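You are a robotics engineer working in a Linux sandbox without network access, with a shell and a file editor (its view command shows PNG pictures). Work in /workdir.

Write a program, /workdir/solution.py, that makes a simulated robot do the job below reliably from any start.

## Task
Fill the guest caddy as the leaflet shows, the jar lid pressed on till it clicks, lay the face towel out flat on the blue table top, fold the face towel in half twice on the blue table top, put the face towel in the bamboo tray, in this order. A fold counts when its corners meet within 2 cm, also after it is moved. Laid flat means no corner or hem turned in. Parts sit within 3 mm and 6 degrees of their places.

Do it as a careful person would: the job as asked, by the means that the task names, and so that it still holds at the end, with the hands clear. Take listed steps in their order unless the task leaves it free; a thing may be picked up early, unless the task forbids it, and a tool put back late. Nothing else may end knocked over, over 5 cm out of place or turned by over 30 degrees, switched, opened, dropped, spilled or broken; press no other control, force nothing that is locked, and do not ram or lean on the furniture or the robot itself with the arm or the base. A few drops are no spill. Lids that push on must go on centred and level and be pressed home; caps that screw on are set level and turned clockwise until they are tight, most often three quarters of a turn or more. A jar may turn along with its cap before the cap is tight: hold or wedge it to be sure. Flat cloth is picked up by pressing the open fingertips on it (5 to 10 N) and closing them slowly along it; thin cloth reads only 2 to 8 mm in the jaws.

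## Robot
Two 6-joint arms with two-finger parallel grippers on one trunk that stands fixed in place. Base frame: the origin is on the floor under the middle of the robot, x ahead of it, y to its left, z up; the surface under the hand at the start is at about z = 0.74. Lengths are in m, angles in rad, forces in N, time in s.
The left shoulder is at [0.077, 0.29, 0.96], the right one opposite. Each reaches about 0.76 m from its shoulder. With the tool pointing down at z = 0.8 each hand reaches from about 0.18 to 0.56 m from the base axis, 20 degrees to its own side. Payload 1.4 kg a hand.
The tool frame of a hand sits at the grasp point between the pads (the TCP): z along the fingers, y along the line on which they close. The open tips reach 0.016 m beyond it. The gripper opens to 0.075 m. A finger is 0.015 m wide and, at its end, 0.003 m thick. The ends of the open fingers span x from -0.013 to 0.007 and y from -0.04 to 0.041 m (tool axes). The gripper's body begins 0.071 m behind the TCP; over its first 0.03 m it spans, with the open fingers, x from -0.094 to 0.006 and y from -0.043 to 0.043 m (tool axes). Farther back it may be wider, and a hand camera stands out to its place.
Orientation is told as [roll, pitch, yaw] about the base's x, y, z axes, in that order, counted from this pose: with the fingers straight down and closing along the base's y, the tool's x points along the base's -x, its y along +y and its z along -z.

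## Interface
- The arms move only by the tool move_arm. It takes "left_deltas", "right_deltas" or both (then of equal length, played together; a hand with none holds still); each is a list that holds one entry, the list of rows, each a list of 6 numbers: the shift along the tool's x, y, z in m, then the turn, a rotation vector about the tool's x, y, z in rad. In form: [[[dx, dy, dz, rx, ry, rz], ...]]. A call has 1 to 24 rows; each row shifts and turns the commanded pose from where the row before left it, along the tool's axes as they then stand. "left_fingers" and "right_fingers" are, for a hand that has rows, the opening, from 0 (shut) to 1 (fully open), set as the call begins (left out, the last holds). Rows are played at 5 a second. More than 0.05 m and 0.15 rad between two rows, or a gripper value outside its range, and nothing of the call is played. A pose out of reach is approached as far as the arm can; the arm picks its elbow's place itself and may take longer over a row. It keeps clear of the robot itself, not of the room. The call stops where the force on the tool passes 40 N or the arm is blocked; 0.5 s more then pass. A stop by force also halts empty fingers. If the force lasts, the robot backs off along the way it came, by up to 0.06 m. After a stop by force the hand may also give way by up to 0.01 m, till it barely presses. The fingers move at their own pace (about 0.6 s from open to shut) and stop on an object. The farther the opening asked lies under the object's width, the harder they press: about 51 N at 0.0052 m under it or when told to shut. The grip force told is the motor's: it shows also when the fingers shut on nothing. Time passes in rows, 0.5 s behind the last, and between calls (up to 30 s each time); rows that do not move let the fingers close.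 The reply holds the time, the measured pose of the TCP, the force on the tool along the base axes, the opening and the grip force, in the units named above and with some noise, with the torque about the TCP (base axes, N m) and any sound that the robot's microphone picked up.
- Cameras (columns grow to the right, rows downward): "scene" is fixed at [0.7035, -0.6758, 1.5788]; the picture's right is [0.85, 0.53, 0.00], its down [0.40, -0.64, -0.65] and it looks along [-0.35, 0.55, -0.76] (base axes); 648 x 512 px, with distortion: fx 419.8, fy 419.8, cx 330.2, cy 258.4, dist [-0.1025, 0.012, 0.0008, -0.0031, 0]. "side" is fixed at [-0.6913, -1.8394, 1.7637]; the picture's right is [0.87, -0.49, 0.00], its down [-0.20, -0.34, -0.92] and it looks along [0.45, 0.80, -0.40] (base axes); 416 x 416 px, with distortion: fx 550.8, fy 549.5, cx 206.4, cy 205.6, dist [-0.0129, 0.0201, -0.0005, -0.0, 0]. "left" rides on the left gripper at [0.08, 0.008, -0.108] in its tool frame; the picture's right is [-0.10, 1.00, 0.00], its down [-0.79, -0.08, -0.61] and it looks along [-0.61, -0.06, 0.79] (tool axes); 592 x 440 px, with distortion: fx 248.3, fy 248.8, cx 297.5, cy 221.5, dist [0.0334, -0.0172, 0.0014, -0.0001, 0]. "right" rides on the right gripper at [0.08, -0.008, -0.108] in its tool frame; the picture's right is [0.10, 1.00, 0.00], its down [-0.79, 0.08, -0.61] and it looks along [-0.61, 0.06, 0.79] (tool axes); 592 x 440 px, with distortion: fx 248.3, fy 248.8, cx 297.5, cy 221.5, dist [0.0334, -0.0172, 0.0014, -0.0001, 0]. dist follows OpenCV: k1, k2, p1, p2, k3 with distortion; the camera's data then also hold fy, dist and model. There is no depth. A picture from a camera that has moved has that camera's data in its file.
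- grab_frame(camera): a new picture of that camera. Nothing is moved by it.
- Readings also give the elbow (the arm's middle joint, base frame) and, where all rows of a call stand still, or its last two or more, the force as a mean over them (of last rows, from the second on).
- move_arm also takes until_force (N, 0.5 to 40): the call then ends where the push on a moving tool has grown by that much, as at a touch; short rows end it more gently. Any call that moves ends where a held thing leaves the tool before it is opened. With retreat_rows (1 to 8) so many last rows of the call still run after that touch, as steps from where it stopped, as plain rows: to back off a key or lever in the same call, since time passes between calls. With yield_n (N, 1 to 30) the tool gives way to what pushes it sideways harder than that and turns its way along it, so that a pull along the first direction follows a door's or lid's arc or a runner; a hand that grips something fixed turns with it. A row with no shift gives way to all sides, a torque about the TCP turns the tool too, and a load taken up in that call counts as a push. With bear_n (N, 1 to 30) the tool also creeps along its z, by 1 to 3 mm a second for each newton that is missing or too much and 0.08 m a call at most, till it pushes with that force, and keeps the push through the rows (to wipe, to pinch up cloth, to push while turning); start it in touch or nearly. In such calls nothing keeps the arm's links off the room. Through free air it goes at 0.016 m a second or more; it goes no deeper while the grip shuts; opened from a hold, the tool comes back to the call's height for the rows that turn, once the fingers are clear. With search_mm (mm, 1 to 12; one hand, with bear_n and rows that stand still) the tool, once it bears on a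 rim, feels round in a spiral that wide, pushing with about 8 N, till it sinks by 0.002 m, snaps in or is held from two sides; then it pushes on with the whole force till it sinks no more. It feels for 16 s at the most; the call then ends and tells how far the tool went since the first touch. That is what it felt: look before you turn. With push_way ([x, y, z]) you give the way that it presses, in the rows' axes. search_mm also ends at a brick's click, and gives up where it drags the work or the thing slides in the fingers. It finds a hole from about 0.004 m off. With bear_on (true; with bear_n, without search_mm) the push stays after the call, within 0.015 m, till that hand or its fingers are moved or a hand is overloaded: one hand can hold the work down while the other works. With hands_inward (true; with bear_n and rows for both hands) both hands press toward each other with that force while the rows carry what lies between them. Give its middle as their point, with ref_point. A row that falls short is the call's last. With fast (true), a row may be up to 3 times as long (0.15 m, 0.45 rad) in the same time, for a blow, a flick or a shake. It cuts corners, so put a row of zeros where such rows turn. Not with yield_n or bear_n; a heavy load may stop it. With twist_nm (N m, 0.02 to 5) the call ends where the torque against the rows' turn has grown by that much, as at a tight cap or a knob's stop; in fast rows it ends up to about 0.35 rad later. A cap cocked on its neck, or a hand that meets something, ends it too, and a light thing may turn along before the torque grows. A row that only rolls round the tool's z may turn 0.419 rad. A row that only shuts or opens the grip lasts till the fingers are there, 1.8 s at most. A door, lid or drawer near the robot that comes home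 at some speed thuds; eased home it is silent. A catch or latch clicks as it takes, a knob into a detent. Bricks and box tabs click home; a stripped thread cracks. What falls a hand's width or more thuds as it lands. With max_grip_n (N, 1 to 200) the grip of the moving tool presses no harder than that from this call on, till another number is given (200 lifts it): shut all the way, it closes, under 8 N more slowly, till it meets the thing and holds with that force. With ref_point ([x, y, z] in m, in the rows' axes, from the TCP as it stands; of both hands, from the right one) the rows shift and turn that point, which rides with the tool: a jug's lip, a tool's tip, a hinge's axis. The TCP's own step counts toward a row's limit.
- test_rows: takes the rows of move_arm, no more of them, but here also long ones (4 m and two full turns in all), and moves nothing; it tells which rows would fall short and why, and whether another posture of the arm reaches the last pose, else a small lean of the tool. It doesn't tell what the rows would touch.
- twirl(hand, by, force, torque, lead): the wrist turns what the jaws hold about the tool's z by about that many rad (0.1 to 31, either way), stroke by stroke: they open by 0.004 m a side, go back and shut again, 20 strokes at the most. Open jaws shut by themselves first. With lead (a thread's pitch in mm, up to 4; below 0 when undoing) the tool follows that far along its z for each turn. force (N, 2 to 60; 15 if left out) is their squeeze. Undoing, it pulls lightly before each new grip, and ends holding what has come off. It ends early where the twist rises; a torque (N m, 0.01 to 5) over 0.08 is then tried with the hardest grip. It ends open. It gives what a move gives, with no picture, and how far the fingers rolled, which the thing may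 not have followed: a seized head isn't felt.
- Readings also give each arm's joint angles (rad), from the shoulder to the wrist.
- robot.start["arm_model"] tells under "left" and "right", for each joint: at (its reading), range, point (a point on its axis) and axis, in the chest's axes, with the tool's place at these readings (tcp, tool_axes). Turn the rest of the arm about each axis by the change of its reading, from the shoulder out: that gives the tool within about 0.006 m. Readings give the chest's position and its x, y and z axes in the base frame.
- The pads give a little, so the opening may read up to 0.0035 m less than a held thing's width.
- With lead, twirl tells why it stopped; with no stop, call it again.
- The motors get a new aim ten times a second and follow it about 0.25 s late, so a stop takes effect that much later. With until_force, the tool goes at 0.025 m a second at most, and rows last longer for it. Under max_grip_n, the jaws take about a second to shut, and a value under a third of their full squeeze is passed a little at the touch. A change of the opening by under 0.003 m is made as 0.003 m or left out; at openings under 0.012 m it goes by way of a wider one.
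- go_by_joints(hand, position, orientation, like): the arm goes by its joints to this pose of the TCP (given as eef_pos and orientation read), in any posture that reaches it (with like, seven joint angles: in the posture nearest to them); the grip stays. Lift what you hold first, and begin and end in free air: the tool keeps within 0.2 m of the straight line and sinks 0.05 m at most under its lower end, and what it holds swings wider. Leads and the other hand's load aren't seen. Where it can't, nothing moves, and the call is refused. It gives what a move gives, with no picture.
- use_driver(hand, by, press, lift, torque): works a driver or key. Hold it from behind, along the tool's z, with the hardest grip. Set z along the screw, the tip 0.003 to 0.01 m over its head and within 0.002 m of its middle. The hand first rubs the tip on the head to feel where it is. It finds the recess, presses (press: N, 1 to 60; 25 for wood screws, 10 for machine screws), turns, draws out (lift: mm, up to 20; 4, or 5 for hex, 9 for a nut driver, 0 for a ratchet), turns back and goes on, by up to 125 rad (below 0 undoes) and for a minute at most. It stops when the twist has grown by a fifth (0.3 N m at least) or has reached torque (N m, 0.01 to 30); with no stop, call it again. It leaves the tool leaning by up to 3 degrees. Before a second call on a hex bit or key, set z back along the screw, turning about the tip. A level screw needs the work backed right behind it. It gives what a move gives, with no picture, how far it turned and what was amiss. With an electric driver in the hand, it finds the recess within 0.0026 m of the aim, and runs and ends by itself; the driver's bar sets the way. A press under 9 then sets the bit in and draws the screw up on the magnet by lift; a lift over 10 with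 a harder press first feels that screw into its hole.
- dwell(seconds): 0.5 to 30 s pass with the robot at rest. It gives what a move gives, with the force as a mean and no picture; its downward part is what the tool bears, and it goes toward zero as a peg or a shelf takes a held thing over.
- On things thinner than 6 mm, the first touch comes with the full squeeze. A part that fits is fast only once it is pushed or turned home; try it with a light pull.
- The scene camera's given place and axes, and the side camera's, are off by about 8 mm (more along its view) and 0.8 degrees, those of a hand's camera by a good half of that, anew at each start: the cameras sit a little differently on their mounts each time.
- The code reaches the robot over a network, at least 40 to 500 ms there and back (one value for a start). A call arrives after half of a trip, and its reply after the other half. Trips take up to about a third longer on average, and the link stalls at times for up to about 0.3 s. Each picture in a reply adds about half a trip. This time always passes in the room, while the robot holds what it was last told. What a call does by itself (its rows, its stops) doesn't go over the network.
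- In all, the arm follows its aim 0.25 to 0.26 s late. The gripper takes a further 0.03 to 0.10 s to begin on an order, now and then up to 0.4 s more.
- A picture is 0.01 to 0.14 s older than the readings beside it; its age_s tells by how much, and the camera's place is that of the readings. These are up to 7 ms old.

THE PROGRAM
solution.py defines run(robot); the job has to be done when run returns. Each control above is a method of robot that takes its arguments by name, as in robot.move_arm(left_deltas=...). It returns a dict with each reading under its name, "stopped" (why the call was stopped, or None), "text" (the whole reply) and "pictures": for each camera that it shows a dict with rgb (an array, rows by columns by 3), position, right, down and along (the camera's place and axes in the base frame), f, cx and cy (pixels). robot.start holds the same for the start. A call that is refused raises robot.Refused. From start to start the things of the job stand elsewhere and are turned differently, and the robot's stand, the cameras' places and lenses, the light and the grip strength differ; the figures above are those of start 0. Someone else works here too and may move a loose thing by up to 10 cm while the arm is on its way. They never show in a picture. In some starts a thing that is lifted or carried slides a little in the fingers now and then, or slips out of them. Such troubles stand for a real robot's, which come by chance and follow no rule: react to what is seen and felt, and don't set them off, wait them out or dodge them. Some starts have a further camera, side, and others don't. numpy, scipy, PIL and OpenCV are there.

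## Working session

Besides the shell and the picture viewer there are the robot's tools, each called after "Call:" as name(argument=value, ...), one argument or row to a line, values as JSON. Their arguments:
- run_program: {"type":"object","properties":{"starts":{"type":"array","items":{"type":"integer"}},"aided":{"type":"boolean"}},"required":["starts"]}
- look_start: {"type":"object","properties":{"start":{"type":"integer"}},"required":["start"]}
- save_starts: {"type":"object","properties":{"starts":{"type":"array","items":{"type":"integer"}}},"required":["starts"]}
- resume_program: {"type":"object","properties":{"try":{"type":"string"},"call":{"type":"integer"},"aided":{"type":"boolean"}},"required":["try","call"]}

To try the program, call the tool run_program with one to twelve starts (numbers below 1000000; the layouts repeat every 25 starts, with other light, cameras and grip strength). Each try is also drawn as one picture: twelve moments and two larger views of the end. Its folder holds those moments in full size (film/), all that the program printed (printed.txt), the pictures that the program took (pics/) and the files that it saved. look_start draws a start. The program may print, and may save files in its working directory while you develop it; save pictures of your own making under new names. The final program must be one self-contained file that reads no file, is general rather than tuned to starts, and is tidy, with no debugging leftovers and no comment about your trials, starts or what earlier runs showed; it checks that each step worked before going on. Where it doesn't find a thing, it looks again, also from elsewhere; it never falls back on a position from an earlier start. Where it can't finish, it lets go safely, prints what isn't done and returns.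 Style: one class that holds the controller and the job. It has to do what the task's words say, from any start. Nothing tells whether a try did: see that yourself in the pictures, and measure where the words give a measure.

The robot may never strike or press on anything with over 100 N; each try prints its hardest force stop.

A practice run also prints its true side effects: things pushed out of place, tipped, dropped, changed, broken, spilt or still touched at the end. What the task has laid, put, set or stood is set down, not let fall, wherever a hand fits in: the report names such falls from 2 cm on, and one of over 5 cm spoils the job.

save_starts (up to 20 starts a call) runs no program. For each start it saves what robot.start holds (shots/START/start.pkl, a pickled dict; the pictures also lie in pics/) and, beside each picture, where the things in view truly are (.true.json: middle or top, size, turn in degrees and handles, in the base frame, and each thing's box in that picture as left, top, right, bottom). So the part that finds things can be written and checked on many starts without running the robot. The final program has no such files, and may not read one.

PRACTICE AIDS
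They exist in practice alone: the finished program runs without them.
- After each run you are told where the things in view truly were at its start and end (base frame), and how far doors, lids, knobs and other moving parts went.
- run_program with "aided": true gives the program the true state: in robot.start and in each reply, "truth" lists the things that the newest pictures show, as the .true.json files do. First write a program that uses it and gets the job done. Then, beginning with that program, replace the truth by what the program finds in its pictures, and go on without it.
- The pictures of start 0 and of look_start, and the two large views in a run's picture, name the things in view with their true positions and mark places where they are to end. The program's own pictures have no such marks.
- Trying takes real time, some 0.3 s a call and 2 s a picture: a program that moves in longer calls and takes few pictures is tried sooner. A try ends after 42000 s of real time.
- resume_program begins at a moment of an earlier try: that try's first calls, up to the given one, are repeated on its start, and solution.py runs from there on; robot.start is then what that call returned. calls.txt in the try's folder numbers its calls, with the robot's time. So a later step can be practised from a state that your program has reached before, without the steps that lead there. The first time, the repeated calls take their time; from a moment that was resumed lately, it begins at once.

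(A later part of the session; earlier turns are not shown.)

```bash
cd /workdir; cat src/35_cloth.py
```

```text
# ---------------------------------------------------------------------------- cloth

TOWEL = 0.295           # length of a hem
CLOTH = TABLE + 0.004   # level of a single layer
LAYER = 0.006           # how much each layer adds where the cloth lies loosely
PINCH = 0.042           # opening of the fingers as they come down on cloth
INSET = 0.017           # how far inside a corner they come down
DEEP = 0.075            # the same where both are to stand on the top layer, and take that alone
BITE = 0.017            # how much cloth the inner finger draws in as they shut across an edge
DRAG = 0.06             # how far the towel is dragged as it is laid, which unrolls its far hem
FIRM = 0.007            # how high fingers aim on the folded towel to slide it as a whole
LIGHT = 0.017           # the same to take it along only till it meets something
NUDGE = 0.035           # how far they go on then, which evens its layers
MISMATCH = 0.017        # how far apart those layers may be seen to end
SQUARE = np.array([[-0.5, 0.5], [-0.5, -0.5], [0.5, -0.5], [0.5, 0.5]])   # from the near left corner
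EDGE = 0.016            # least fall in brightness at a layer's edge
SQUEEZED = {1: 0.0018, 2: 0.0031, 4: 0.007}   # least opening of jaws that hold so many layers
# Turns of a hand from the way that leads into a corner, each with its cost.  The fingers shut
# square to a hem, since on the slant the weave gives; best across the hem that is lifted.
TWISTS = {-0.8: 0.0, 2.35: 0.1, 0.8: 1.2, -2.35: 1.3}
# How far inside the middle of a side a hand may take it, and how far turned; the best first.
SIDE_HOLDS = sorted(product((0.025, 0.035, 0.045), np.linspace(-0.6, 0.6, 9)),
                    key=lambda hold: hold[0] + 0.05 * abs(hold[1]))
# How the towel lies when flat, folded once, folded twice and stored: its sides, by how much they may
# be too short and too long, how far its outline may stray from them, how far its layers may end
# apart at the corners where they are free, and the level of its edges.
Lie = namedtuple("Lie", "sides short long stray free level")
FLAT = Lie((TOWEL, TOWEL), 0.015, 0.03, 0.0095, {}, CLOTH)
HALF = Lie((TOWEL, 0.147), 0.013, 0.012, 0.014, {2: 0.016, 3: 0.016}, CLOTH + 0.003)
QUARTER = Lie((0.15, 0.15), 0.02, 0.025, 0.016, {2: 0.019}, CLOTH + 0.008)
STORED = Lie((0.15, 0.15), 0.025, 0.022, 0.018, {2: 0.019}, CLOTH + 0.012)
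PLAN = np.moveaxis(np.mgrid[0.08:0.9:0.001, -0.7:0.5:0.001], 0, -1)


def plan_map(views, images, z):
    """The views' images laid on the level z and blended, and where any view shows that level."""
    coarse = np.dstack([PLAN[2::5, 2::5], np.full_like(PLAN[2::5, 2::5, 0], z)])
    total, weight = np.zeros((2,) + PLAN.shape[:2], np.float32)
    for view, image in zip(views, images):
        pixels, far = (cv2.resize(values.astype(np.float32), PLAN.shape[1::-1])
                       for values in (project(view, coarse), norm(coarse - view.place)))
        shown = 1 - cv2.dilate(view.own, np.ones((7, 7), np.uint8)).astype(np.float32)
        shown[:2] = shown[-2:] = shown[:, :2] = shown[:, -2:] = 0.0
        trust = sample(shown, pixels) / far ** 8
        total += trust * sample(image.astype(np.float32), pixels)
        weight += trust
    return total / np.maximum(weight, 1e-6), weight > 0


def straight_edge(before, after):
    """The ends of the longest straight line at which one map gives way to the other along x."""
    change = cv2.blur(np.roll(before, 5, 0) * np.roll(after, -5, 0), (3, 5))[:, ::4]
    points = PLAN[:, ::4][(change > 0.4) & (change == maximum_filter1d(change, 15, 0))]
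    best = points[:0]
    for yaw in np.arange(-0.6, 0.6, 0.01):
        across = points @ yawed(yaw)[:2, 0]
        counts, limits = np.histogram(across, np.arange(-0.3, 1.2, 0.004))
        mine = points[np.abs(across - limits[np.argmax(counts[1:] + counts[:-1]) + 1]) < 0.005]
        best = max(best, mine, key=len)
    if len(best) < 25:
        return None
    middle, way = line_through(best[np.argsort(best[:, 1])])
    return middle + np.percentile((best - middle) @ way, [2, 98])[:, None] * way


def cloth_outline(views, z=CLOTH):
    """The towel's outline on the table, anticlockwise and a point a millimetre, or None.

    It holds what all views agree on, which leaves out cloth that only stands in the line of
    sight.  seen tells for each point whether the views show what lies beyond it.
    """
    share, known = np.ones(PLAN.shape[:2], np.float32), np.zeros(PLAN.shape[:2], bool)
    for view in views:
        near = cv2.dilate(colour_mask(view, ["towel"]), np.ones((5, 5), np.uint8)) > 0.5
        yellow, shown = plan_map([view], [np.clip(-view.blue - view.red, 0, 1) * near], z)
        share, known = np.where(shown, np.minimum(share, yellow), share), known | shown
    mask = cv2.GaussianBlur(share * known, (0, 0), 1.0) > 0.5
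    mask = cv2.morphologyEx(mask.astype(np.uint8), cv2.MORPH_OPEN, np.ones((3, 3), np.uint8))
    contours = cv2.findContours(mask, cv2.RETR_EXTERNAL, cv2.CHAIN_APPROX_NONE)[0]
    contour = max(contours, key=cv2.contourArea, default=None)
    if contour is None or cv2.contourArea(contour) < 1500:
        return None
    points = PLAN[0, 0] + 0.001 * gaussian_filter1d(contour[:, 0, ::-1].astype(float), 1.5, axis=0,
                                                    mode="wrap")
    area = cv2.contourArea(points.astype(np.float32), oriented=True)
    points = resampled(points if area > 0 else points[::-1], 0.001)[0]
    known = cv2.erode(known.astype(np.uint8), np.ones((9, 9), np.uint8))
    i, j = np.round((points - PLAN[0, 0]) / 0.001).astype(int).T
    return Record(points=points, seen=known[i, j] > 0, area=abs(area), middle=points.mean(0))


def line_through(points):
    """A point on the line that fits the points best, and its way from the first to the last."""
    middle = points.mean(0)
    way = np.linalg.svd(points - middle, full_matrices=False)[2][0]
    return middle, way * np.sign(way @ (points[-1] - points[0]))


def crossing(line, other):
    (p, way), (q, other_way) = line, other
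    normal = turned_left(other_way)
    return p + way * ((q - p) @ normal) / (way @ normal)


def bends(cloth, arm=18):
    """How far the outline turns to the left at each point, judged over arm millimetres."""
    ahead = np.roll(cloth.points, -arm, 0) - cloth.points
    behind = cloth.points - np.roll(cloth.points, arm, 0)
    return np.arctan2((turned_left(behind) * ahead).sum(1), (behind * ahead).sum(1))


def cloth_corners(cloth):
    """The outline's sharp corners in their order, each with the way that leads into the cloth
    and a doubt that it is a true corner which lies flat and alone."""
    turn, wide, corners = bends(cloth), bends(cloth, 45), []
    for i in np.flatnonzero((turn > 0.7) & (turn == maximum_filter1d(turn, 31, mode="wrap"))):
        around = np.arange(i - 30, i + 31) % len(turn)
        if cloth.seen[around[18:-18]].all():
            points = cloth.points[around]
            inward = unit(unit(points[0] - points[30]) + unit(points[-1] - points[30]))
            doubt = 2 * max(0.0, 1.2 - turn[i], turn[i] - 2.0) + 2 * max(0.0, 1.3 - wide[i])
            corners.append(Record(index=i, xy=points[30], inward=inward, doubt=doubt, turn=turn[i]))
    return corners


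def hems(cloth):
    """Pairs of corners that may be the ends of a hem, in the outline's order, each with a doubt."""
    corners, turn, found = cloth_corners(cloth), bends(cloth), []
    for a, b in permutations(corners, 2):
        between = np.arange(a.index, a.index + (b.index - a.index) % len(turn)) % len(turn)
        extra = 0.001 * len(between) - TOWEL
        if abs(extra) < 0.07:
            doubt = (0.8 * (a.doubt + b.doubt) + max(40 * extra, -20 * extra - 0.2, 0.0)
                     + 1.5 * max(0.0, turn[between[20:-20]].max() - 0.3))
            found.append(Record(ends=(a, b), middle=(a.xy + b.xy) / 2, doubt=doubt))
    return found


def near_corner(view, corner):
    """A sharp corner of a single layer, as a near view shows it."""
    cloth = cloth_outline([view])
    if cloth is not None:
        misfit, xy = min(((norm(c.xy - corner.xy) + 0.015 * (c.doubt + norm(c.inward - corner.inward)),
                           tuple(c.xy)) for c in cloth_corners(cloth)), default=(np.inf, None))
        if misfit < 0.055:
            return np.array(xy)
        if norm(cloth.points - corner.xy).min() < 0.012:
            return corner.xy
    raise Trouble("the towel is not where it was seen")


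def square_corner(view, corner, z=CLOTH):
    """Where the outermost edges of all layers would meet at a corner, as a near view shows it."""
    cloth, xy = cloth_outline([view], z), corner.xy
    sides = unit(corner.inward + np.outer([1.0, -1.0], turned_left(corner.inward)))
    for window in (0.08, 0.06, 0.05):
        local = np.empty((0, 2)) if cloth is None else (cloth.points[cloth.seen] - xy) @ sides.T
        local = local[(np.abs(local) < window).all(1)]
        if len(local) < 50:
            raise Trouble("the towel is not where it was seen")
        xy = xy + np.percentile(local, 8, axis=0) @ sides
    return xy


def top_corner(view, corner, z):
    """The corner of the top layer, near that of all layers.  Its edges are the innermost lines at
    which the cloth gets suddenly darker."""
    shade = np.log(view.rgb[..., :2] + 4).mean(-1) + np.minimum(-view.blue - view.red, 0.5)
    sides = unit(corner.inward + np.outer([1.0, -1.0], turned_left(corner.inward)))
    along, slants = np.arange(0.008, 0.032, 0.001), np.linspace(-0.45, 0.45, 11)
    local = np.array([0.012, 0.012])
    for i in (1, 0, 1):
        across, steps = np.arange(-0.015, (0.028, 0.042)[i], 0.0005), []
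        for slant in slants:
            grid = (corner.xy + (across[:, None] + slant * (along - 0.02))[..., None] * sides[i]
                    + (local[1 - i] + along)[:, None] * sides[1 - i])
            strip = sample(shade, project(view, np.insert(grid, 2, z, -1)))
            steps.append(np.percentile(gaussian_filter1d(strip, 2.0, 0, 1), 30, 1))
        step = np.max(steps, 0)
        sharp = step - np.minimum(np.roll(step, 8), np.roll(step, -8)).clip(0.0) > EDGE
        k = max(np.flatnonzero(sharp & (step == maximum_filter1d(step, 9))), default=30)
        local[i] = across[k] - 0.014 * slants[np.argmax(steps, 0)[k]] * (across[k] > 0.008)
    return corner.xy + local @ sides


def quadrangle(cloth):
    """The four straight sides that fit the outline: their corners in order, and for each corner
    how far the cloth stays away from it; misfit is how far the outline strays from the sides."""
    points = cloth.points
    corners = cv2.boxPoints(cv2.minAreaRect((points * 1000).astype(np.float32))) / 1000.0
    corners = corners[np.argsort([heading(corner - cloth.middle) for corner in corners])]
    for _ in range(3):
        ways = np.roll(corners, -1, 0) - corners
        along = ((points[:, None] - corners) * ways).sum(-1) / norm(ways) ** 2
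        off = np.abs(((points[:, None] - corners) * turned_left(unit(ways))).sum(-1))
        sides = []
        for i in range(4):
            mine = (off.argmin(1) == i) & (np.abs(along[:, i] - 0.5) < 0.42) & cloth.seen
            if mine.sum() < 30:
                return None
            sides.append(line_through(points[mine]))
        corners = np.array([crossing(sides[i - 1], sides[i]) for i in range(4)])
    corners = np.roll(corners, -np.argmin(corners @ [1.0, -1.0]), 0)
    return Record(corners=corners, sides=norm(np.roll(corners, -1, 0) - corners),
                  missing=norm(points[:, None] - corners).min(0),
                  misfit=off.min(1)[cloth.seen].max())


def corners_of(points):
    """The corners of a rectangle, each with the way that halves its angle."""
    inward = unit(unit(np.roll(points, 1, 0) - points) + unit(np.roll(points, -1, 0) - points))
    return [Record(xy=xy, inward=way, turn=np.pi / 2) for xy, way in zip(points, inward)]


def leftwards(corners):
    """The way from the right side of a towel to its left."""
    return unit(corners[0] - corners[1] + corners[3] - corners[2])


def raggedness(cloth, corners, i):
    """How far the layers seem to end apart at a corner, by what is missing of that corner and by
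    the steps in its outline."""
    sides = unit(corners[[i - 1, (i + 1) % 4]] - corners[i])
    local = (cloth.points - corners[i]) @ np.linalg.inv(sides)
    local = local[(np.abs(local) < 0.045).all(1)]
    hull = cv2.convexHull(local.astype(np.float32))
    step = max(cv2.pointPolygonTest(hull, point, True) for point in local.tolist())
    return (local - local.min(0)).sum(1).min() + 2 * step


def neat_corners(cloth, lie, slack=0.0):
    """The corners, from near left by way of near right, of a towel that lies neatly so; else None."""
    shape = quadrangle(cloth)
    if (shape is None or cloth.seen.mean() < 0.9 or shape.misfit > lie.stray + slack
            or shape.missing.max() > 1.2 * lie.stray + slack):
        return None
    extra = shape.sides - np.tile(lie.sides, 2)
    if (extra.min() < -lie.short - slack or extra.max() > lie.long + slack
            or any(raggedness(cloth, shape.corners, i) > most + slack for i, most in lie.free.items())):
        return None
    return shape.corners


def swung(first, last, shares):
    """The two ends of a hem on their way from one place to another, at shares of that way."""
    (a, b), (c, d), shares = np.array(first)[:, :2], np.array(last)[:, :2], np.array(shares)
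    angles = heading(b - a) + shares * wrap(heading(d - c) - heading(b - a))
    lengths = norm(b - a) + shares * (norm(d - c) - norm(b - a))
    half = (lengths / 2 * np.array([np.cos(angles), np.sin(angles)])).T
    middles = (a + b + np.outer(shares, c + d - a - b)) / 2
    return middles - half, middles + half
```

```bash
cd /workdir; cat dev/x27r.py; echo ------; cat dev/rs2.py; echo ------; cat dev/rr.sh dev/last.sh dev/build.sh; echo -----; cat dev/xw.py; echo ----; cat dev/x26.py; echo; cat dev/do4.txt
```

```text
def stack(J, tag):
    c = tw(J)
    if ORDER[0] is None:
        ORDER[0] = np.argsort(c[:, 2]); 
        if ((c[ORDER[0][2], :2] - c[ORDER[0][3], :2]) @ AX[1]) > 0: ORDER[0] = ORDER[0][[0, 1, 3, 2]]
        ORDER[1] = c[ORDER[0][0], :2]
    c = c[ORDER[0]]; L = (c[:, :2] - ORDER[1]) @ AX.T; t = J.tip('right')
    log('%-8s' % tag, 'w', im(norm(c[:, None, :2] - c[:, :2]).max()), 'f', im(L[:, 0]), 'o', im(L[:, 1]), 'z', im(c[:, 2] - TABLE), 'tip', im([*(t[:2] - ORDER[1]) @ AX.T, t[2] - TABLE]), 'j', mm(J.reading['right_opening']), 'F', J.force('right').round().tolist())
    return c
ORDER = [None, None]; AX = np.zeros((2, 2))
def place(q, f, o, z): return at(q[2] + f * AX[0] + o * AX[1], TABLE + z)
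def brush(J, q, f, o0, o1, z, roll=0.0, opening=0.0, z1=None):
    yaw = heading(AX[1]) - np.pi / 2
    spot = J.spot('right', [], place(q, f, o0, z), yaw, [roll], opening, but=['tray']); axes = tool_axes(*spot.attitude)
    P = lambda o, z: tip_at(place(q, f, o, z), axes)
    J.go('right', P(o0, .05), P(o0, z + .012), step=0.025, opening=opening); J.settle('right', P(o0, z + .012), .0015, 2)
    J.go('right', P(o0, z), step=0.006, rest=1); stack(J, 'down')
    J.go('right', P(o1, z if z1 is None else z1), step=0.006, rest=1); stack(J, 'stroke')
    J.go('right', P(o1, .05), step=0.012); stack(J, 'free')
def mis(J, q, i, level):
    r = J.mismatch(q, i, level); log('MISMATCH', im(r)); stack(J, 'seen')
_go = GuestCaddyJob.go
def go(J, hand, *poses, **k):
    if inspect.stack()[1].function == 'stroke' and SPLIT[0]:
        for a, b in SPLIT[0]: _go(J, hand, *poses[a:b], **k); stack(J, 'p%s' % b)
    else: return _go(J, hand, *poses, **k)
GuestCaddyJob.go = go; SPLIT = [None]
_scoop = GuestCaddyJob.scoop
def scoop(J, *a):
    try: r = _scoop(J, *a); log('bite', im(r @ AX.T)); return r
    finally: stack(J, 'scoop')
GuestCaddyJob.scoop = scoop
def by_near(J, q, opening, roll, depth, side=0.0, into=None, rise=.8, drag=.02):
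    hand, left = 'right', leftwards(q); ahead = -turned_left(left)
    spot = J.edge_spot(q[1], ahead, left, roll, opening); spot.tip = spot.tip + at(side * left, 0)
    bite, beside = J.scoop(spot, ahead, 4, opening, depth, None, rise) @ np.array([ahead, left]).T
    J.carry({hand: [J.tip(hand) + at(far * ahead, height) for far, height in ((0.02, 0.06), (0.07, 0.16 - bite), (0.09, 0.2 - bite))]},
            {hand: np.array([*spot.attitude[:2], 0.22])}, 0.015); stack(J, 'hang')
    hanging, floor = 0.15 - bite, 0.0
    if into is None: end, floor = q[1] + bite * ahead + beside * left, -.005
    else:
        ahead, left = J.tray_ways(); end = into + (bite - 0.084) * ahead + (beside - 0.074) * left
    def lead(stations, roll, step, **options):
        J.carry({hand: [at(end + share * hanging * ahead, TABLE + height + floor) for share, height in stations]},
                {hand: np.array([heading(ahead) - np.pi / 2, spot.attitude[1], roll])}, step, **options)
    k = 1 + drag / hanging
    lead([(k, hanging + 0.06)], 0.3, 0.02, rest=3); stack(J, 'over')
    lead([(k, hanging + 0.03), (0.87, 0.92 * hanging), (0.38, 0.48 * hanging), (0.13, 0.035), (0.0, 0.027)], 0.5, 0.012); stack(J, 'laid')
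    J.let_slip({hand: -(bite + 0.002) * ahead}); stack(J, 'free')
def again(J, q): return quadrangle(J.see_towel(q, QUARTER.level)).corners
def staged(J, q, stages, press=7.0, along=0.05, out=0.008, pics=True, stay=1.0):
    """stages: opening, roll; stay: share of the travel that the lower finger does"""
    hand, left = 'right', leftwards(q); near = turned_left(left); o, r = stages[0][:2]
    spot = J.edge_spot(q[2], left, along * near, r, o); spot.tip = spot.tip + at((0.008 - out) * left, 0)
    J.sight({hand: spot}, partial(square_corner, z=TABLE + .014), OPENING)
    J.press_on({hand: pose_of(spot)}, o, press, .028); stack(J, 'down')
    low = spot.tip[:2] - o / 2 * np.cos(r) * left; span = o * np.cos(r)
    for w, roll, *z in stages[1:]:
        ww = max(w, .008); xy = low + stay * (span - ww * np.cos(roll)) * left + ww / 2 * np.cos(roll) * left
        up = z[0] if z else max(ww * np.sin(roll), .012)
        qq = reach(J.true_arm(hand), *tip_at(at(xy, TABLE + up - ww / 2 * np.sin(roll)), tool_axes(*spot.attitude[:2], roll)))[0]
        way = qq + J.give(hand, qq, -press * UP) - J.aims[hand]
        J.play({hand: J.aims[hand] + np.outer([0.5, 1.0, 1.0] + [1.0] * 2 * (w == 0), way)}, {hand: w}, max_grip_n=50.0); stack(J, 'st%d' % (w * 1000))
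        if pics: SHOTS.append(J.robot.grab_frame(camera='right')['pictures']['right']['rgb'])
    bite, beside = (J.tip(hand)[:2] - spot.corners[0].xy) @ np.array([left, near]).T
    return spot, bite, beside
SHOTS = []
def back(J, q, spot, bite, beside, length=None, roll=0.5, rel_open=0.03, low=0.022):
    hand, left = 'right', leftwards(q); bite = length or bite; hanging = 0.15 - bite
    J.carry({hand: [J.tip(hand) + at(far * left, height) for far, height in ((0.02, 0.06), (0.07, 0.16 - bite), (0.09, 0.2 - bite))]},
            {hand: np.array([*spot.attitude[:2], 0.22])}, 0.015, rest=8); stack(J, 'hang')
    SHOTS.append(J.robot.grab_frame(camera='right')['pictures']['right']['rgb'])
    end = q[2] + bite * left + beside * turned_left(left)
    def lead(stations, roll, step, **options):
        J.carry({hand: [at(end + share * hanging * left, TABLE + height - .005) for share, height in stations]}, {hand: np.array([*spot.attitude[:2], roll])}, step, **options)
    lead([(1.12, hanging + 0.06), (1.12, hanging + 0.03), (0.87, 0.92 * hanging), (0.38, 0.48 * hanging), (0.13, 0.035), (0.0, low + .005)], roll, 0.012); stack(J, 'laid')
    J.let_slip({hand: -(bite + 0.002) * left}, rel_open); stack(J, 'free')
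    SHOTS.append(J.robot.grab_frame(camera='right')['pictures']['right']['rgb'])
    cv2.imwrite('shots.png', np.hstack([s[40:400, 130:470, ::-1] for s in SHOTS]))
def main(robot):
    J = resumed(robot); STEP[:] = 'x', 0
    cloth = cloth_outline([J.look('right')], QUARTER.level); q = quadrangle(cloth).corners
    AX[1] = leftwards(q); AX[0] = turned_left(AX[1]); stack(J, 'start'); log('corner', im((q[2] - ORDER[1]) @ AX.T))
    exec(DO, globals(), dict(J=J, q=q))
run = tapped(main)
------
# rs.py RUN CALL exp.py 'VAR=...' : builds solution.py that goes on from the state saved just before look CALL+1
from lib import *
import base64,zlib,os
r,n,exp=sys.argv[1:4]; n=int(n); D=pickle.load(open(next(f for f in [f'/workdir/runs/{r}/log.pkl']+sorted(glob.glob('/workdir/runs/*_start'+r.split('start')[1]+'/log.pkl'))[::-1] if os.path.exists(f)),'rb')); S=states(r)
st=pickle.loads(S[n+1]); st['arms']=D.get('arms') or GuestCaddyJob(Fake(D['start'])).arms
src=''.join(open(f).read() for f in sorted(glob.glob('/workdir/src/*.py'))+['/workdir/dev/'+x for x in ('harness.py','spy.py','xw.py')])
src+=f'''
import base64, zlib
{sys.argv[4] if len(sys.argv)>4 else ''}
def resumed(robot):
    J = GuestCaddyJob.__new__(GuestCaddyJob); vars(J).update(pickle.loads(zlib.decompress(base64.b64decode({base64.b64encode(zlib.compress(pickle.dumps(st)))!r}))))
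    J.robot = robot; _T[1] = {n}; robot.calls += [('none', {{}}, {{}})] * {n}; EXTRA.update(arms=J.arms); return J
'''+open('/workdir/dev/'+exp).read()
compile(src,'x','exec'); open('/workdir/solution.py','w').write(src)
------
#!/bin/bash
cd /workdir/dev; python rs2.py ${2:-056_start301} ${3:-88} x27r.py "DO='''$(cat $1)'''"; date +%T
#!/bin/bash
cd /workdir; date +%T; d=$(ls -dt runs/* | head -1); echo $d; grep -vE 'settle|grip|near right' $d/log.txt | sed 's/, /,/g' | grep -vE "^  " | cut -c1-150
#!/bin/bash
# usage: build.sh [experiment files...]; with none: the clean solution
cd /workdir
if [ $# -eq 0 ]; then cat src/*.py > solution.py; else cat src/*.py dev/harness.py "$@" > solution.py; fi
python -m py_compile solution.py && wc -l solution.py
-----

import os, re, functools, zlib
def im(v): return (np.asarray(v) * 1000).round().astype(int).tolist()
def jaws(J): return mm([J.reading[h + '_opening'] for h in HANDS])
def tw(J):
    J.robot.grab_frame(camera='scene'); t = J.robot.thing('face towel')
    return None if t is None else np.array(t['own_corners'])
def rel(J, tag):
    c = tw(J)
    if c is None: return log(tag, 'no truth')
    d = norm(c[:, None, :2] - c[:, :2])
    log(tag, im(c), 'open', J.robot.thing('face towel')['lies_open'], 'near', im(np.sort(d, 1)[:, 1]), 'wide', im(d.max()), jaws(J), [im(J.tip(h)) for h in HANDS if J.tip(h)[2] < .795])
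    return c
STEP = ['', 0]
def stage(name, tag):
    f = getattr(GuestCaddyJob, name)
    def g(J, *a, **k):
        STEP[:] = tag, 0
        if tag == 'lay': log('LAY', {h: (im(o.take.tip[:2]), o.take.attitude.round(2).tolist(), o.put.attitude[:2].round(2).tolist()) for h, o in a[0].items()})
        else: log('STEP', tag, a[2:] if tag == 'tug' else '')
        try: return f(J, *a, **k)
        except Trouble as e: log('TROUBLE', tag, e); raise
        finally: rel(J, tag + '.end')
    setattr(GuestCaddyJob, name, g)
for n, t in dict(lay='lay', tug='tug', fold_once='f1', fold_again='f2', put_in_tray='tray', put_cloth_down='down').items(): stage(n, t)
def after(name, tags):
    f = getattr(GuestCaddyJob, name)
    def g(J, *a, **k):
        r = f(J, *a, **k); STEP[1] += 1
        if STEP[0] in tags and inspect.stack()[1].function != 'let_slip': rel(J, '%s.%s%d' % (STEP[0], name[0], STEP[1]))
        return r
    setattr(GuestCaddyJob, name, g)
after('pinch', ('lay', 'f1', 'tug')); after('scoop', ('f2', 'even', 'tray')); after('carry', ('f2', 'even', 'tray'))
def _seen(J, cl, *a):
    q = quadrangle(cl); rel(J, 'look')
    return f"neat {[n for n, lie in enumerate((FLAT, HALF, QUARTER, STORED)) if neat_corners(cl, lie) is not None]} seen {cl.seen.mean():.2f} area {cl.area:.4f} " + (f"{im(q.corners)} sides {im(q.sides)} missing {im(q.missing)} misfit {im(q.misfit)} rag {[im(raggedness(cl, q.corners, i)) for i in (1, 2, 3)] if q.missing.max() < .03 else ''}" if q else '') + f" hems {[round(float(h.doubt), 1) for h in sorted(hems(cl), key=lambda h: h.doubt)[:3]]}"
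spy('see_towel', _seen)
def _logged(f):
    def g(v, c, *a, **k):
        r = f(v, c, *a, **k); log('near', v.hand, im(r), im(r - c.xy)); return r
    return g
near_corner = _logged(near_corner); square_corner = _logged(square_corner)
LIMIT = [14]
_see = GuestCaddyJob.see_towel
def see_towel(J, *a):
    LIMIT[0] -= 1
    if LIMIT[0] < 0: raise SystemError('limit')
    return _see(J, *a)
GuestCaddyJob.see_towel = see_towel
def start_number(robot):
    m = re.search(r'start(\d+)', os.getcwd()); log('cwd', os.getcwd())
    return int(m.group(1)) if m else zlib.crc32(repr(robot.start['left_joint angles']).encode() + repr(robot.start['right_eef_pos']).encode())
def vary(name, **k):
    log('VARIANT', name, k); setattr(GuestCaddyJob, name, functools.partialmethod(getattr(GuestCaddyJob, name), **k))
def towel_job(robot):
    J = GuestCaddyJob(robot)
    J.find(['caddy', 'tray'], HANDS)
    for n in SEATS:
        t = true_of(J, n)
        if t: J.things[n] = Record(p=t[0], axes=yawed(t[1]))
    return J
----
# towel cycles: wipes and four-layer scoops with variants, laid back on the table, then the real tray
T_END = 900
RNG = [None]
def pick(*v): return v[RNG[0].integers(len(v))]
_see2 = GuestCaddyJob.see_towel
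def see_towel(J, *a):
    if _T[0] > T_END + 110 * (STEP[0] in ('f1', 'f2', 'tray')): raise SystemError('limit')
    return _see2(J, *a)
GuestCaddyJob.see_towel = see_towel
_lf, _scoop, _pit, _neaten, _top, _press = GuestCaddyJob.lift_folded, GuestCaddyJob.scoop, GuestCaddyJob.put_in_tray, GuestCaddyJob.neaten, top_corner, GuestCaddyJob.press_on
JOB = [None, 'table']
LIFTS = dict(A=(.056, .43, .040), B=(.062, .39, .048), C=(.060, .40, .044, .70), D=(.044, .60, .036), E=(.060, .55, .044))
def lift_folded(J, quarter):
    k = pick(*LIFTS); v = LIFTS[k]; v = (*v, None)[:4] + (pick(.8, .5),); log('VARIANT lift', k, v[4])
    return _lf(J, quarter, *v)
def scoop(J, spot, inward, *a):
    r = _scoop(J, spot, inward, *a); log('BITE', im([r @ inward, r @ turned_left(inward)]), 'pitch', spot.attitude[1], 'corner', im(spot.corners[0].xy)); return r
def top_corner(view, corner, z):
    r = _top(view, corner, z); log('NEARVIEW', JOB[1], 'corner', im(corner.xy), 'top', im(r), 'gap', im(norm(r - corner.xy))); rel(JOB[0], 'wipe.see'); return r
def press_on(J, *a):
    _press(J, *a)
    if inspect.stack()[1].function == 'neaten': rel(J, 'wipe.press'); log('F', J.force('right'))
_go = GuestCaddyJob.go
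def go(J, *a, **k):
    if inspect.stack()[1].function == 'neaten': rel(J, 'wipe.done')
    return _go(J, *a, **k)
def neaten(J, corners, i, level):
    force = pick(2.5, 5.0, 8.0); JOB[:] = J, 'table' if i == 2 else 'tray'; log('NEATEN', JOB[1], force)
    try: return _neaten(J, corners, i, level, force)
    except Trouble as e:
        log('NEATEN failed', e)
        if i == 1 or true_w(J) > .03: raise
def true_w(J):
    c = tw(J); return 1.0 if c is None else norm(c[:, None, :2] - c[:, :2]).max()
def lay_back(J, first, bite, beside, pitch):
    ahead, hanging = leftwards(first), 0.15 - bite
    end = first[2] + bite * ahead + beside * turned_left(ahead)
    def lead(stations, roll, step, **options):
        J.carry({'right': [at(end + share * hanging * ahead, TABLE + height - .005) for share, height in stations]},
                {'right': np.array([heading(ahead) - np.pi / 2, pitch, roll])}, step, **options)
    lead([(1.12, hanging + 0.06)], 0.3, 0.02, rest=3)
    lead([(1.12, hanging + 0.03), (0.87, 0.92 * hanging), (0.38, 0.48 * hanging), (0.13, 0.035), (0.0, 0.027)], 0.5, 0.012)
    J.let_slip({'right': -(bite + 0.002) * ahead})
CYCLES = [0]
def put_in_tray(J, quarter, square):
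    first = quarter
    while CYCLES[0] < 4:
        CYCLES[0] += 1; STEP[:] = 'even', 0; log('STEP even')
        try:
            J.neaten(quarter, 2, QUARTER.level); rel(J, 'even.n')
            lay_back(J, first, *J.lift_folded(quarter))
        except Trouble as e:
            log('TROUBLE even', e); J.put_cloth_down(square)
        rel(J, 'even.end')
        cloth = J.see_towel(first, QUARTER.level); quarter = neat_corners(cloth, QUARTER, 0.012)
        if quarter is None or true_w(J) > .032: raise Trouble('spoilt')
    return _pit(J, quarter, square)
_f2 = GuestCaddyJob.fold_again
def fold_again(J, *a):
    CYCLES[0] = 0; return _f2(J, *a)
_nc = neat_corners
def neat_corners(cloth, lie, slack=0.0):
    return _nc(cloth, lie, slack + (0.004 if lie is QUARTER or lie is STORED else 0.0))
for _n in ('lift_folded', 'scoop', 'put_in_tray', 'neaten', 'press_on', 'go', 'fold_again'): setattr(GuestCaddyJob, _n, globals()[_n])
def main(robot):
    n = start_number(robot); LIMIT[0] = 100; RNG[0] = np.random.default_rng(n)
    if n % 25 in (1, 6, 15):
        J = towel_job(robot)
    else:
        J = GuestCaddyJob(robot); J.look_around()
        for name in SEATS: J.seat_part(name)
        log('PARTS', [n + in_seat(J, n)[1:] for n in SEATS])
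    while True:
        J.do_towel(); rel(J, 'END')
        if _T[0] > T_END - 250: break
        with suppress(Trouble):
            cloth = J.see_towel(J.things['tray'].p[:2] + ring(0.1, 0.1, 0.0, 0.0, 4)[:, :2], STORED.level)
            J.shake_out(cloth, J.towel_place(), cloth.middle + [0.1, 0.1], DEEP)
    J.park(*HANDS)
run = tapped(main)

back(J,q,*staged(J,q,[(.07,.19),(.045,.31),(.028,.52),(0,.52)]))
```

View /workdir/dev/view/a.png

```text
The path /workdir/dev/view/a.png does not exist. Please provide a valid path.
```

```bash
cd /workdir; ls runs/066_start301; mkdir -p dev/view; cp runs/066_start301/shots.png dev/view/a.png; dev/last.sh; cat src/50_core.py
```

```text
calls.txt
film
film.png
log.pkl
log.txt
pics
printed.txt
shots.png
solution.py
states.pkl
17:12:28
runs/066_start301
[90 0] start    w 24 f [0,-3,7,8] o [0,-2,-19,5] z [3,9,25,25] tip [79,62,202] j 74.8 F [4.0,-1.0,-1.0]
[90 0] corner [2,-16]
[96 175] down     w 26 f [0,-3,7,9] o [0,-2,-19,7] z [3,9,24,27] tip [51,7,7] j 69.7 F [-2.0,1.0,9.0]
[98 176] st45     w 19 f [4,3,10,11] o [-7,-7,-10,9] z [4,10,26,40] tip [52,16,7] j 42.5 F [-0.0,-0.0,5.0]
[101 178] st28     w 13 f [7,7,11,15] o [0,-1,0,9] z [3,11,26,47] tip [53,23,7] j 26.9 F [-2.0,1.0,6.0]
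[104 180] st0      w 10 f [8,11,12,16] o [12,4,6,12] z [2,14,34,49] tip [53,29,9] j 14.6 F [-0.0,-3.0,7.0]
[107 186] hang     w 15 f [5,10,11,15] o [112,102,111,116] z [151,164,192,203] tip [51,124,161] j 11.9 F [1.0,-1.0,-2.0]
[110 191] laid     w 14 f [8,12,14,17] o [23,9,11,15] z [10,20,51,63] tip [54,31,23] j 11.6 F [-1.0,2.0,1.0]
[113 195] free     w 24 f [0,8,18,20] o [-53,-54,-61,-40] z [31,85,108,121] tip [55,-31,81] j 29.6 F [0.0,1.0,-4.0]


# ---------------------------------------------------------------------------- the controller

# What the filter holds.  For each arm: the lasting and the passing errors of its joint readings,
# the turn and shift of its camera on the mount, and the shift of the whole arm.  Then x, y and
# yaw of the caddy and of the tray.
LASTING = {"left": np.arange(0, 6), "right": np.arange(21, 27)}
PASSING = {"left": np.arange(6, 12), "right": np.arange(27, 33)}
MOUNT = {"left": np.arange(12, 18), "right": np.arange(33, 39)}
SHIFT = {"left": np.arange(18, 21), "right": np.arange(39, 42)}
LANDMARK = {"caddy": np.arange(42, 45), "tray": np.arange(45, 48)}
PASSING_SPREAD = np.array([0.0015, 0.002, 0.002, 0.002, 0.002, 0.003])

STIFFNESS = np.array([80.0, 80.0, 80.0, 40.0, 10.0, 10.0])   # of the joints, N m per rad
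LAG = np.array([0.004, 0.016, 0.009, 0.01, 0.007, 0.007])    # of a joint behind its aim, rad

# Where the hands look from at first: x, y, yaw and pitch.
LOOKOUTS = {
    "left": [(0.38, 0.26, 0.0, 0.25), (0.37, 0.42, 1.2, 0.0), (0.36, 0.2, -1.1, 0.0),
             (0.27, 0.44, 0.1, 0.0)],
    "right": [(0.29, -0.36, 0.0, 0.05), (0.39, -0.42, -0.9, 0.0), (0.38, -0.34, 0.9, 0.0),
              (0.39, -0.08, 0.8, 0.25)]}
PITCHES = (0.0, 0.15, 0.3, 0.45, 0.6, 0.7, -0.2, -0.4, -0.6)


class GuestCaddyJob:
    """The robot's controller, and the job in terms of it."""

    def __init__(self, robot):
        self.robot, self.reading = robot, robot.start
        chest = np.array(robot.start["chest position"])
        self.arms = {hand: chain(robot.start["arm_model"][hand], chest) for hand in HANDS}
        self.aims = {hand: self.angles(hand) for hand in HANDS}
        self.adrift = set()
        self.sag, self.lag = dict.fromkeys(HANDS, np.zeros(6)), dict.fromkeys(HANDS, LAG)
        self.last_seen = dict(self.aims)
        self.mean, self.spread = np.zeros(48), np.zeros((48, 48))
        self.cameras, self.table = {}, {}
        for hand in HANDS:
            self.reset(LASTING[hand], [0.02, 0.02, 0.025, 0.05, 0.05, 0.05])
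            self.reset(SHIFT[hand], [0.003] * 3)
            # Straight ahead of the shoulder the readings put the TCP within millimetres, so the
            # two errors largely cancel there.
            arm = self.arms[hand]
            ahead = reach(arm, at(arm.points[0] + [0.34, 0.0, 0.0], TABLE + 0.06), DOWN)[0]
            tcp, _, *joints = forward(arm, ahead)
            tie = np.eye(len(self.mean))
            tie[np.ix_(SHIFT[hand], LASTING[hand])] = -jacobian(tcp, *joints)[3:]
            self.spread = tie @ self.spread @ tie.T
            self.reset(PASSING[hand], PASSING_SPREAD)
            self.reset(MOUNT[hand], [0.008] * 3 + [0.005] * 3)
            view = make_view(robot.start["pictures"][hand])
            p, axes = self.read_pose(hand)
            self.cameras[hand] = ((view.place - p) @ axes, view.axes @ axes)
            self.table[hand] = np.array([130.0, 145.0, 160.0])
        self.fingers_seen = set()
        self.things, self.held = {}, {}
        self.seated, self.shifted, self.heard = [], [], []
        self.table_front = self.leaflet = self.heap = None
        self.had_mishap = False
        self.cloth = np.empty((0, 2))
        self.tried = []   # where the towel was taken and let go since it was last shaken out

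    # ------------------------------------------------------------------------ where the arms are

    def read_pose(self, hand):
        turn = Rotation.from_euler("xyz", self.reading[hand + "_orientation"])
        return np.array(self.reading[hand + "_eef_pos"]), turn.as_matrix() @ DOWN

    def angles(self, hand, pose=None):
        """The joint angles that go with a pose as it is read, by default the present one."""
        arm = self.arms[hand]
        near = np.array(self.reading[hand + "_joint angles"])[arm.used]
        return inverse(arm, *(pose or self.read_pose(hand)), near, margin=-0.1)[0]

    def true_arm(self, hand):
        """The chain that turns the angles read into the true pose."""
        arm, shift = self.arms[hand], self.mean[SHIFT[hand]]
        zero = arm.zero - self.mean[LASTING[hand]] - self.mean[PASSING[hand]]
        return Record(**{**vars(arm), "zero": zero, "points": arm.points + shift,
                         "tcp": arm.tcp + shift})

    def pose(self, hand):
        """The TCP and the tool's axes as they truly are."""
        return forward(self.true_arm(hand), self.angles(hand))[:2]

    def reset(self, entries, spread, mean=0.0):
        self.spread[entries, :] = self.spread[:, entries] = 0.0
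        self.spread[entries, entries] = np.square(spread)
        self.mean[entries] = mean

    def learn(self, slope, before, fit):
        """Takes a fit into the filter; before is the covariance that the fit began with."""
        gain = self.spread @ slope.T @ np.linalg.inv(before)
        self.mean += gain @ fit.twist
        self.spread -= gain @ (before - fit.spread) @ gain.T
        self.spread = (self.spread + self.spread.T) / 2
        for name, entries in LANDMARK.items():
            if name in self.things:
                x, y, yaw = self.mean[entries]
                self.things[name] = Record(p=np.array([x, y, TABLE]), axes=yawed(yaw))
        self.things.update({name: self.seat(name) for name in self.seated})

    def place_camera(self, view):
        """Gives a hand's view the place that its camera truly had, as far as that is known."""
        view.tcp, view.tool, *view.joints = forward(self.true_arm(view.hand), view.angles)
        (place, axes), mount = self.cameras[view.hand], self.mean[MOUNT[view.hand]]
        view.place = view.tcp + view.tool @ (place + mount[3:])
        view.axes = axes @ rot(mount[:3]).T @ view.tool.T

    def view_slope(self, view, p, rides=False):
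        """How the filter's entries turn and shift a thing at p in the view."""
        slope, hand = np.zeros((6, len(self.mean))), view.hand
        slope[:3, MOUNT[hand][:3]] = slope[3:, MOUNT[hand][3:]] = -view.tool
        slope[3:, MOUNT[hand][:3]] = skew(p - view.place) @ view.tool
        if not rides:
            slope[:, LASTING[hand]] = slope[:, PASSING[hand]] = -jacobian(p, *view.joints)
            slope[3:, SHIFT[hand]] = -np.eye(3)
        return slope

    # ------------------------------------------------------------------------ looking

    def picture(self, hand):
        """A picture from a hand at rest; the best of a few where they come overexposed."""
        views, (place, axes) = [], self.cameras[hand]
        for _ in range(4):
            view = make_view(self.robot.grab_frame(camera=hand)["pictures"][hand])
            tool = view.axes.T @ axes
            view.hand, view.angles = hand, self.angles(hand, (view.place - tool @ place, tool))
            if np.abs(view.angles - self.angles(hand)).max() > 0.015:
                self.reading, views = self.robot.dwell(seconds=0.7), []
                continue
            views.append(view)
            if glare(view) < 0.12:
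                break
        return min(views or [view], key=glare)

    def look(self, hand):
        """A new picture from a hand, with all that it tells of the arm's errors taken in."""
        view = self.picture(hand)
        kept = np.exp(-np.abs(view.angles - self.last_seen[hand]).max() / 0.3)
        entries = PASSING[hand]
        self.mean[entries] *= kept
        self.spread[entries, :] *= kept
        self.spread[:, entries] *= kept
        self.spread[entries, entries] += (1.05 - kept ** 2) * PASSING_SPREAD ** 2
        self.last_seen[hand] = view.angles
        self.place_camera(view)
        balance(view, self.table[hand])
        view.own = hand_mask(view, self.reading[hand + "_opening"])
        colour = table_colour(view)
        self.table[hand] = self.table[hand] if colour is None else colour
        balance(view, self.table[hand])
        if hand not in self.fingers_seen and self.reading[hand + "_opening"] > 0.074:
            self.see_fingers(view)
        view.own = hand_mask(view, self.reading[hand + "_opening"])
        view.landmarks = [name for name in LANDMARK if self.see_landmark(view, name)]
        return view

    def see_fingers(self, view):
        slope = self.view_slope(view, view.tcp, rides=True)
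        before = slope @ self.spread @ slope.T + np.diag([0.004] * 3 + [0.0005] * 3) ** 2
        fit = fit_fingers(view, view.tcp, view.tool, before)
        if fit.share > 0.8:
            self.learn(slope, before, fit)
            self.place_camera(view)
            self.fingers_seen.add(view.hand)

    def covered(self, view, *but):
        """Mask of what hides other things in the view: the robot and the parts."""
        things = [(name, thing.p, thing.axes) for name, thing in self.things.items()
                  if name in SEATS and name not in but and name not in self.held]
        for name, grip in self.held.items():
            if name not in but and grip.hand == view.hand:
                things.append((name, view.tcp + view.tool @ grip.p, view.tool @ grip.axes))
        return hidden_by(view, things)

    def see_landmark(self, view, name):
        """Fits the caddy or the tray where it is known to be; failing that, wherever it shows."""
        hidden, entries = self.covered(view), LANDMARK[name]
        mask = colour_mask(view, SHAPES[name].colours)
        if name in self.things:
            thing = self.things[name]
            shown = overlap(view, name, mask, hidden, thing.p, thing.axes)[1]
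            if shown < 0.12:
                return False
            self.spread[entries, entries] += np.square([0.0002, 0.0002, 0.001])
            found = locate(view, name, [self.mean[entries]], hidden)
            if any(self.fit_landmark(view, name, hidden, start) for start in (found, thing) if start):
                return True
            if shown < 0.3:
                return False
        found = locate(view, name, blob_seeds(view, name, hidden, on_table), hidden)
        if found is None or found.score < 0.45:
            return False
        saved = self.mean.copy(), self.spread.copy(), dict(self.things)
        yaw = wrap(heading(found.axes[:, 0]), min(SHAPES[name].period, np.pi))
        for half_turn in (0.0, np.pi)[:1 + (name == "caddy")]:
            found.axes = yawed(yaw + half_turn)
            self.reset(entries, [0.1, 0.1, 0.3], [*found.p[:2], yaw + half_turn])
            self.things[name] = found
            if self.fit_landmark(view, name, hidden, found, least=130):
                return True
        self.mean, self.spread, self.things = saved
        return False

    def fit_landmark(self, view, name, hidden, start, least=50):
        thing = self.things[name]
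        slope = self.view_slope(view, thing.p)
        slope[[3, 4, 2], LANDMARK[name]] = 1.0
        before = slope @ self.spread @ slope.T + np.diag([0.001] * 3 + [0.0002] * 3) ** 2
        fit = fit_thing(view, name, thing.p, thing.axes, before, hidden, start)
        surprise = fit.twist @ np.linalg.solve(before, fit.twist)
        if fit.share < 0.6 or fit.count < least or surprise > 60:
            return False
        self.learn(slope, before, fit)
        self.place_camera(view)
        return True
```

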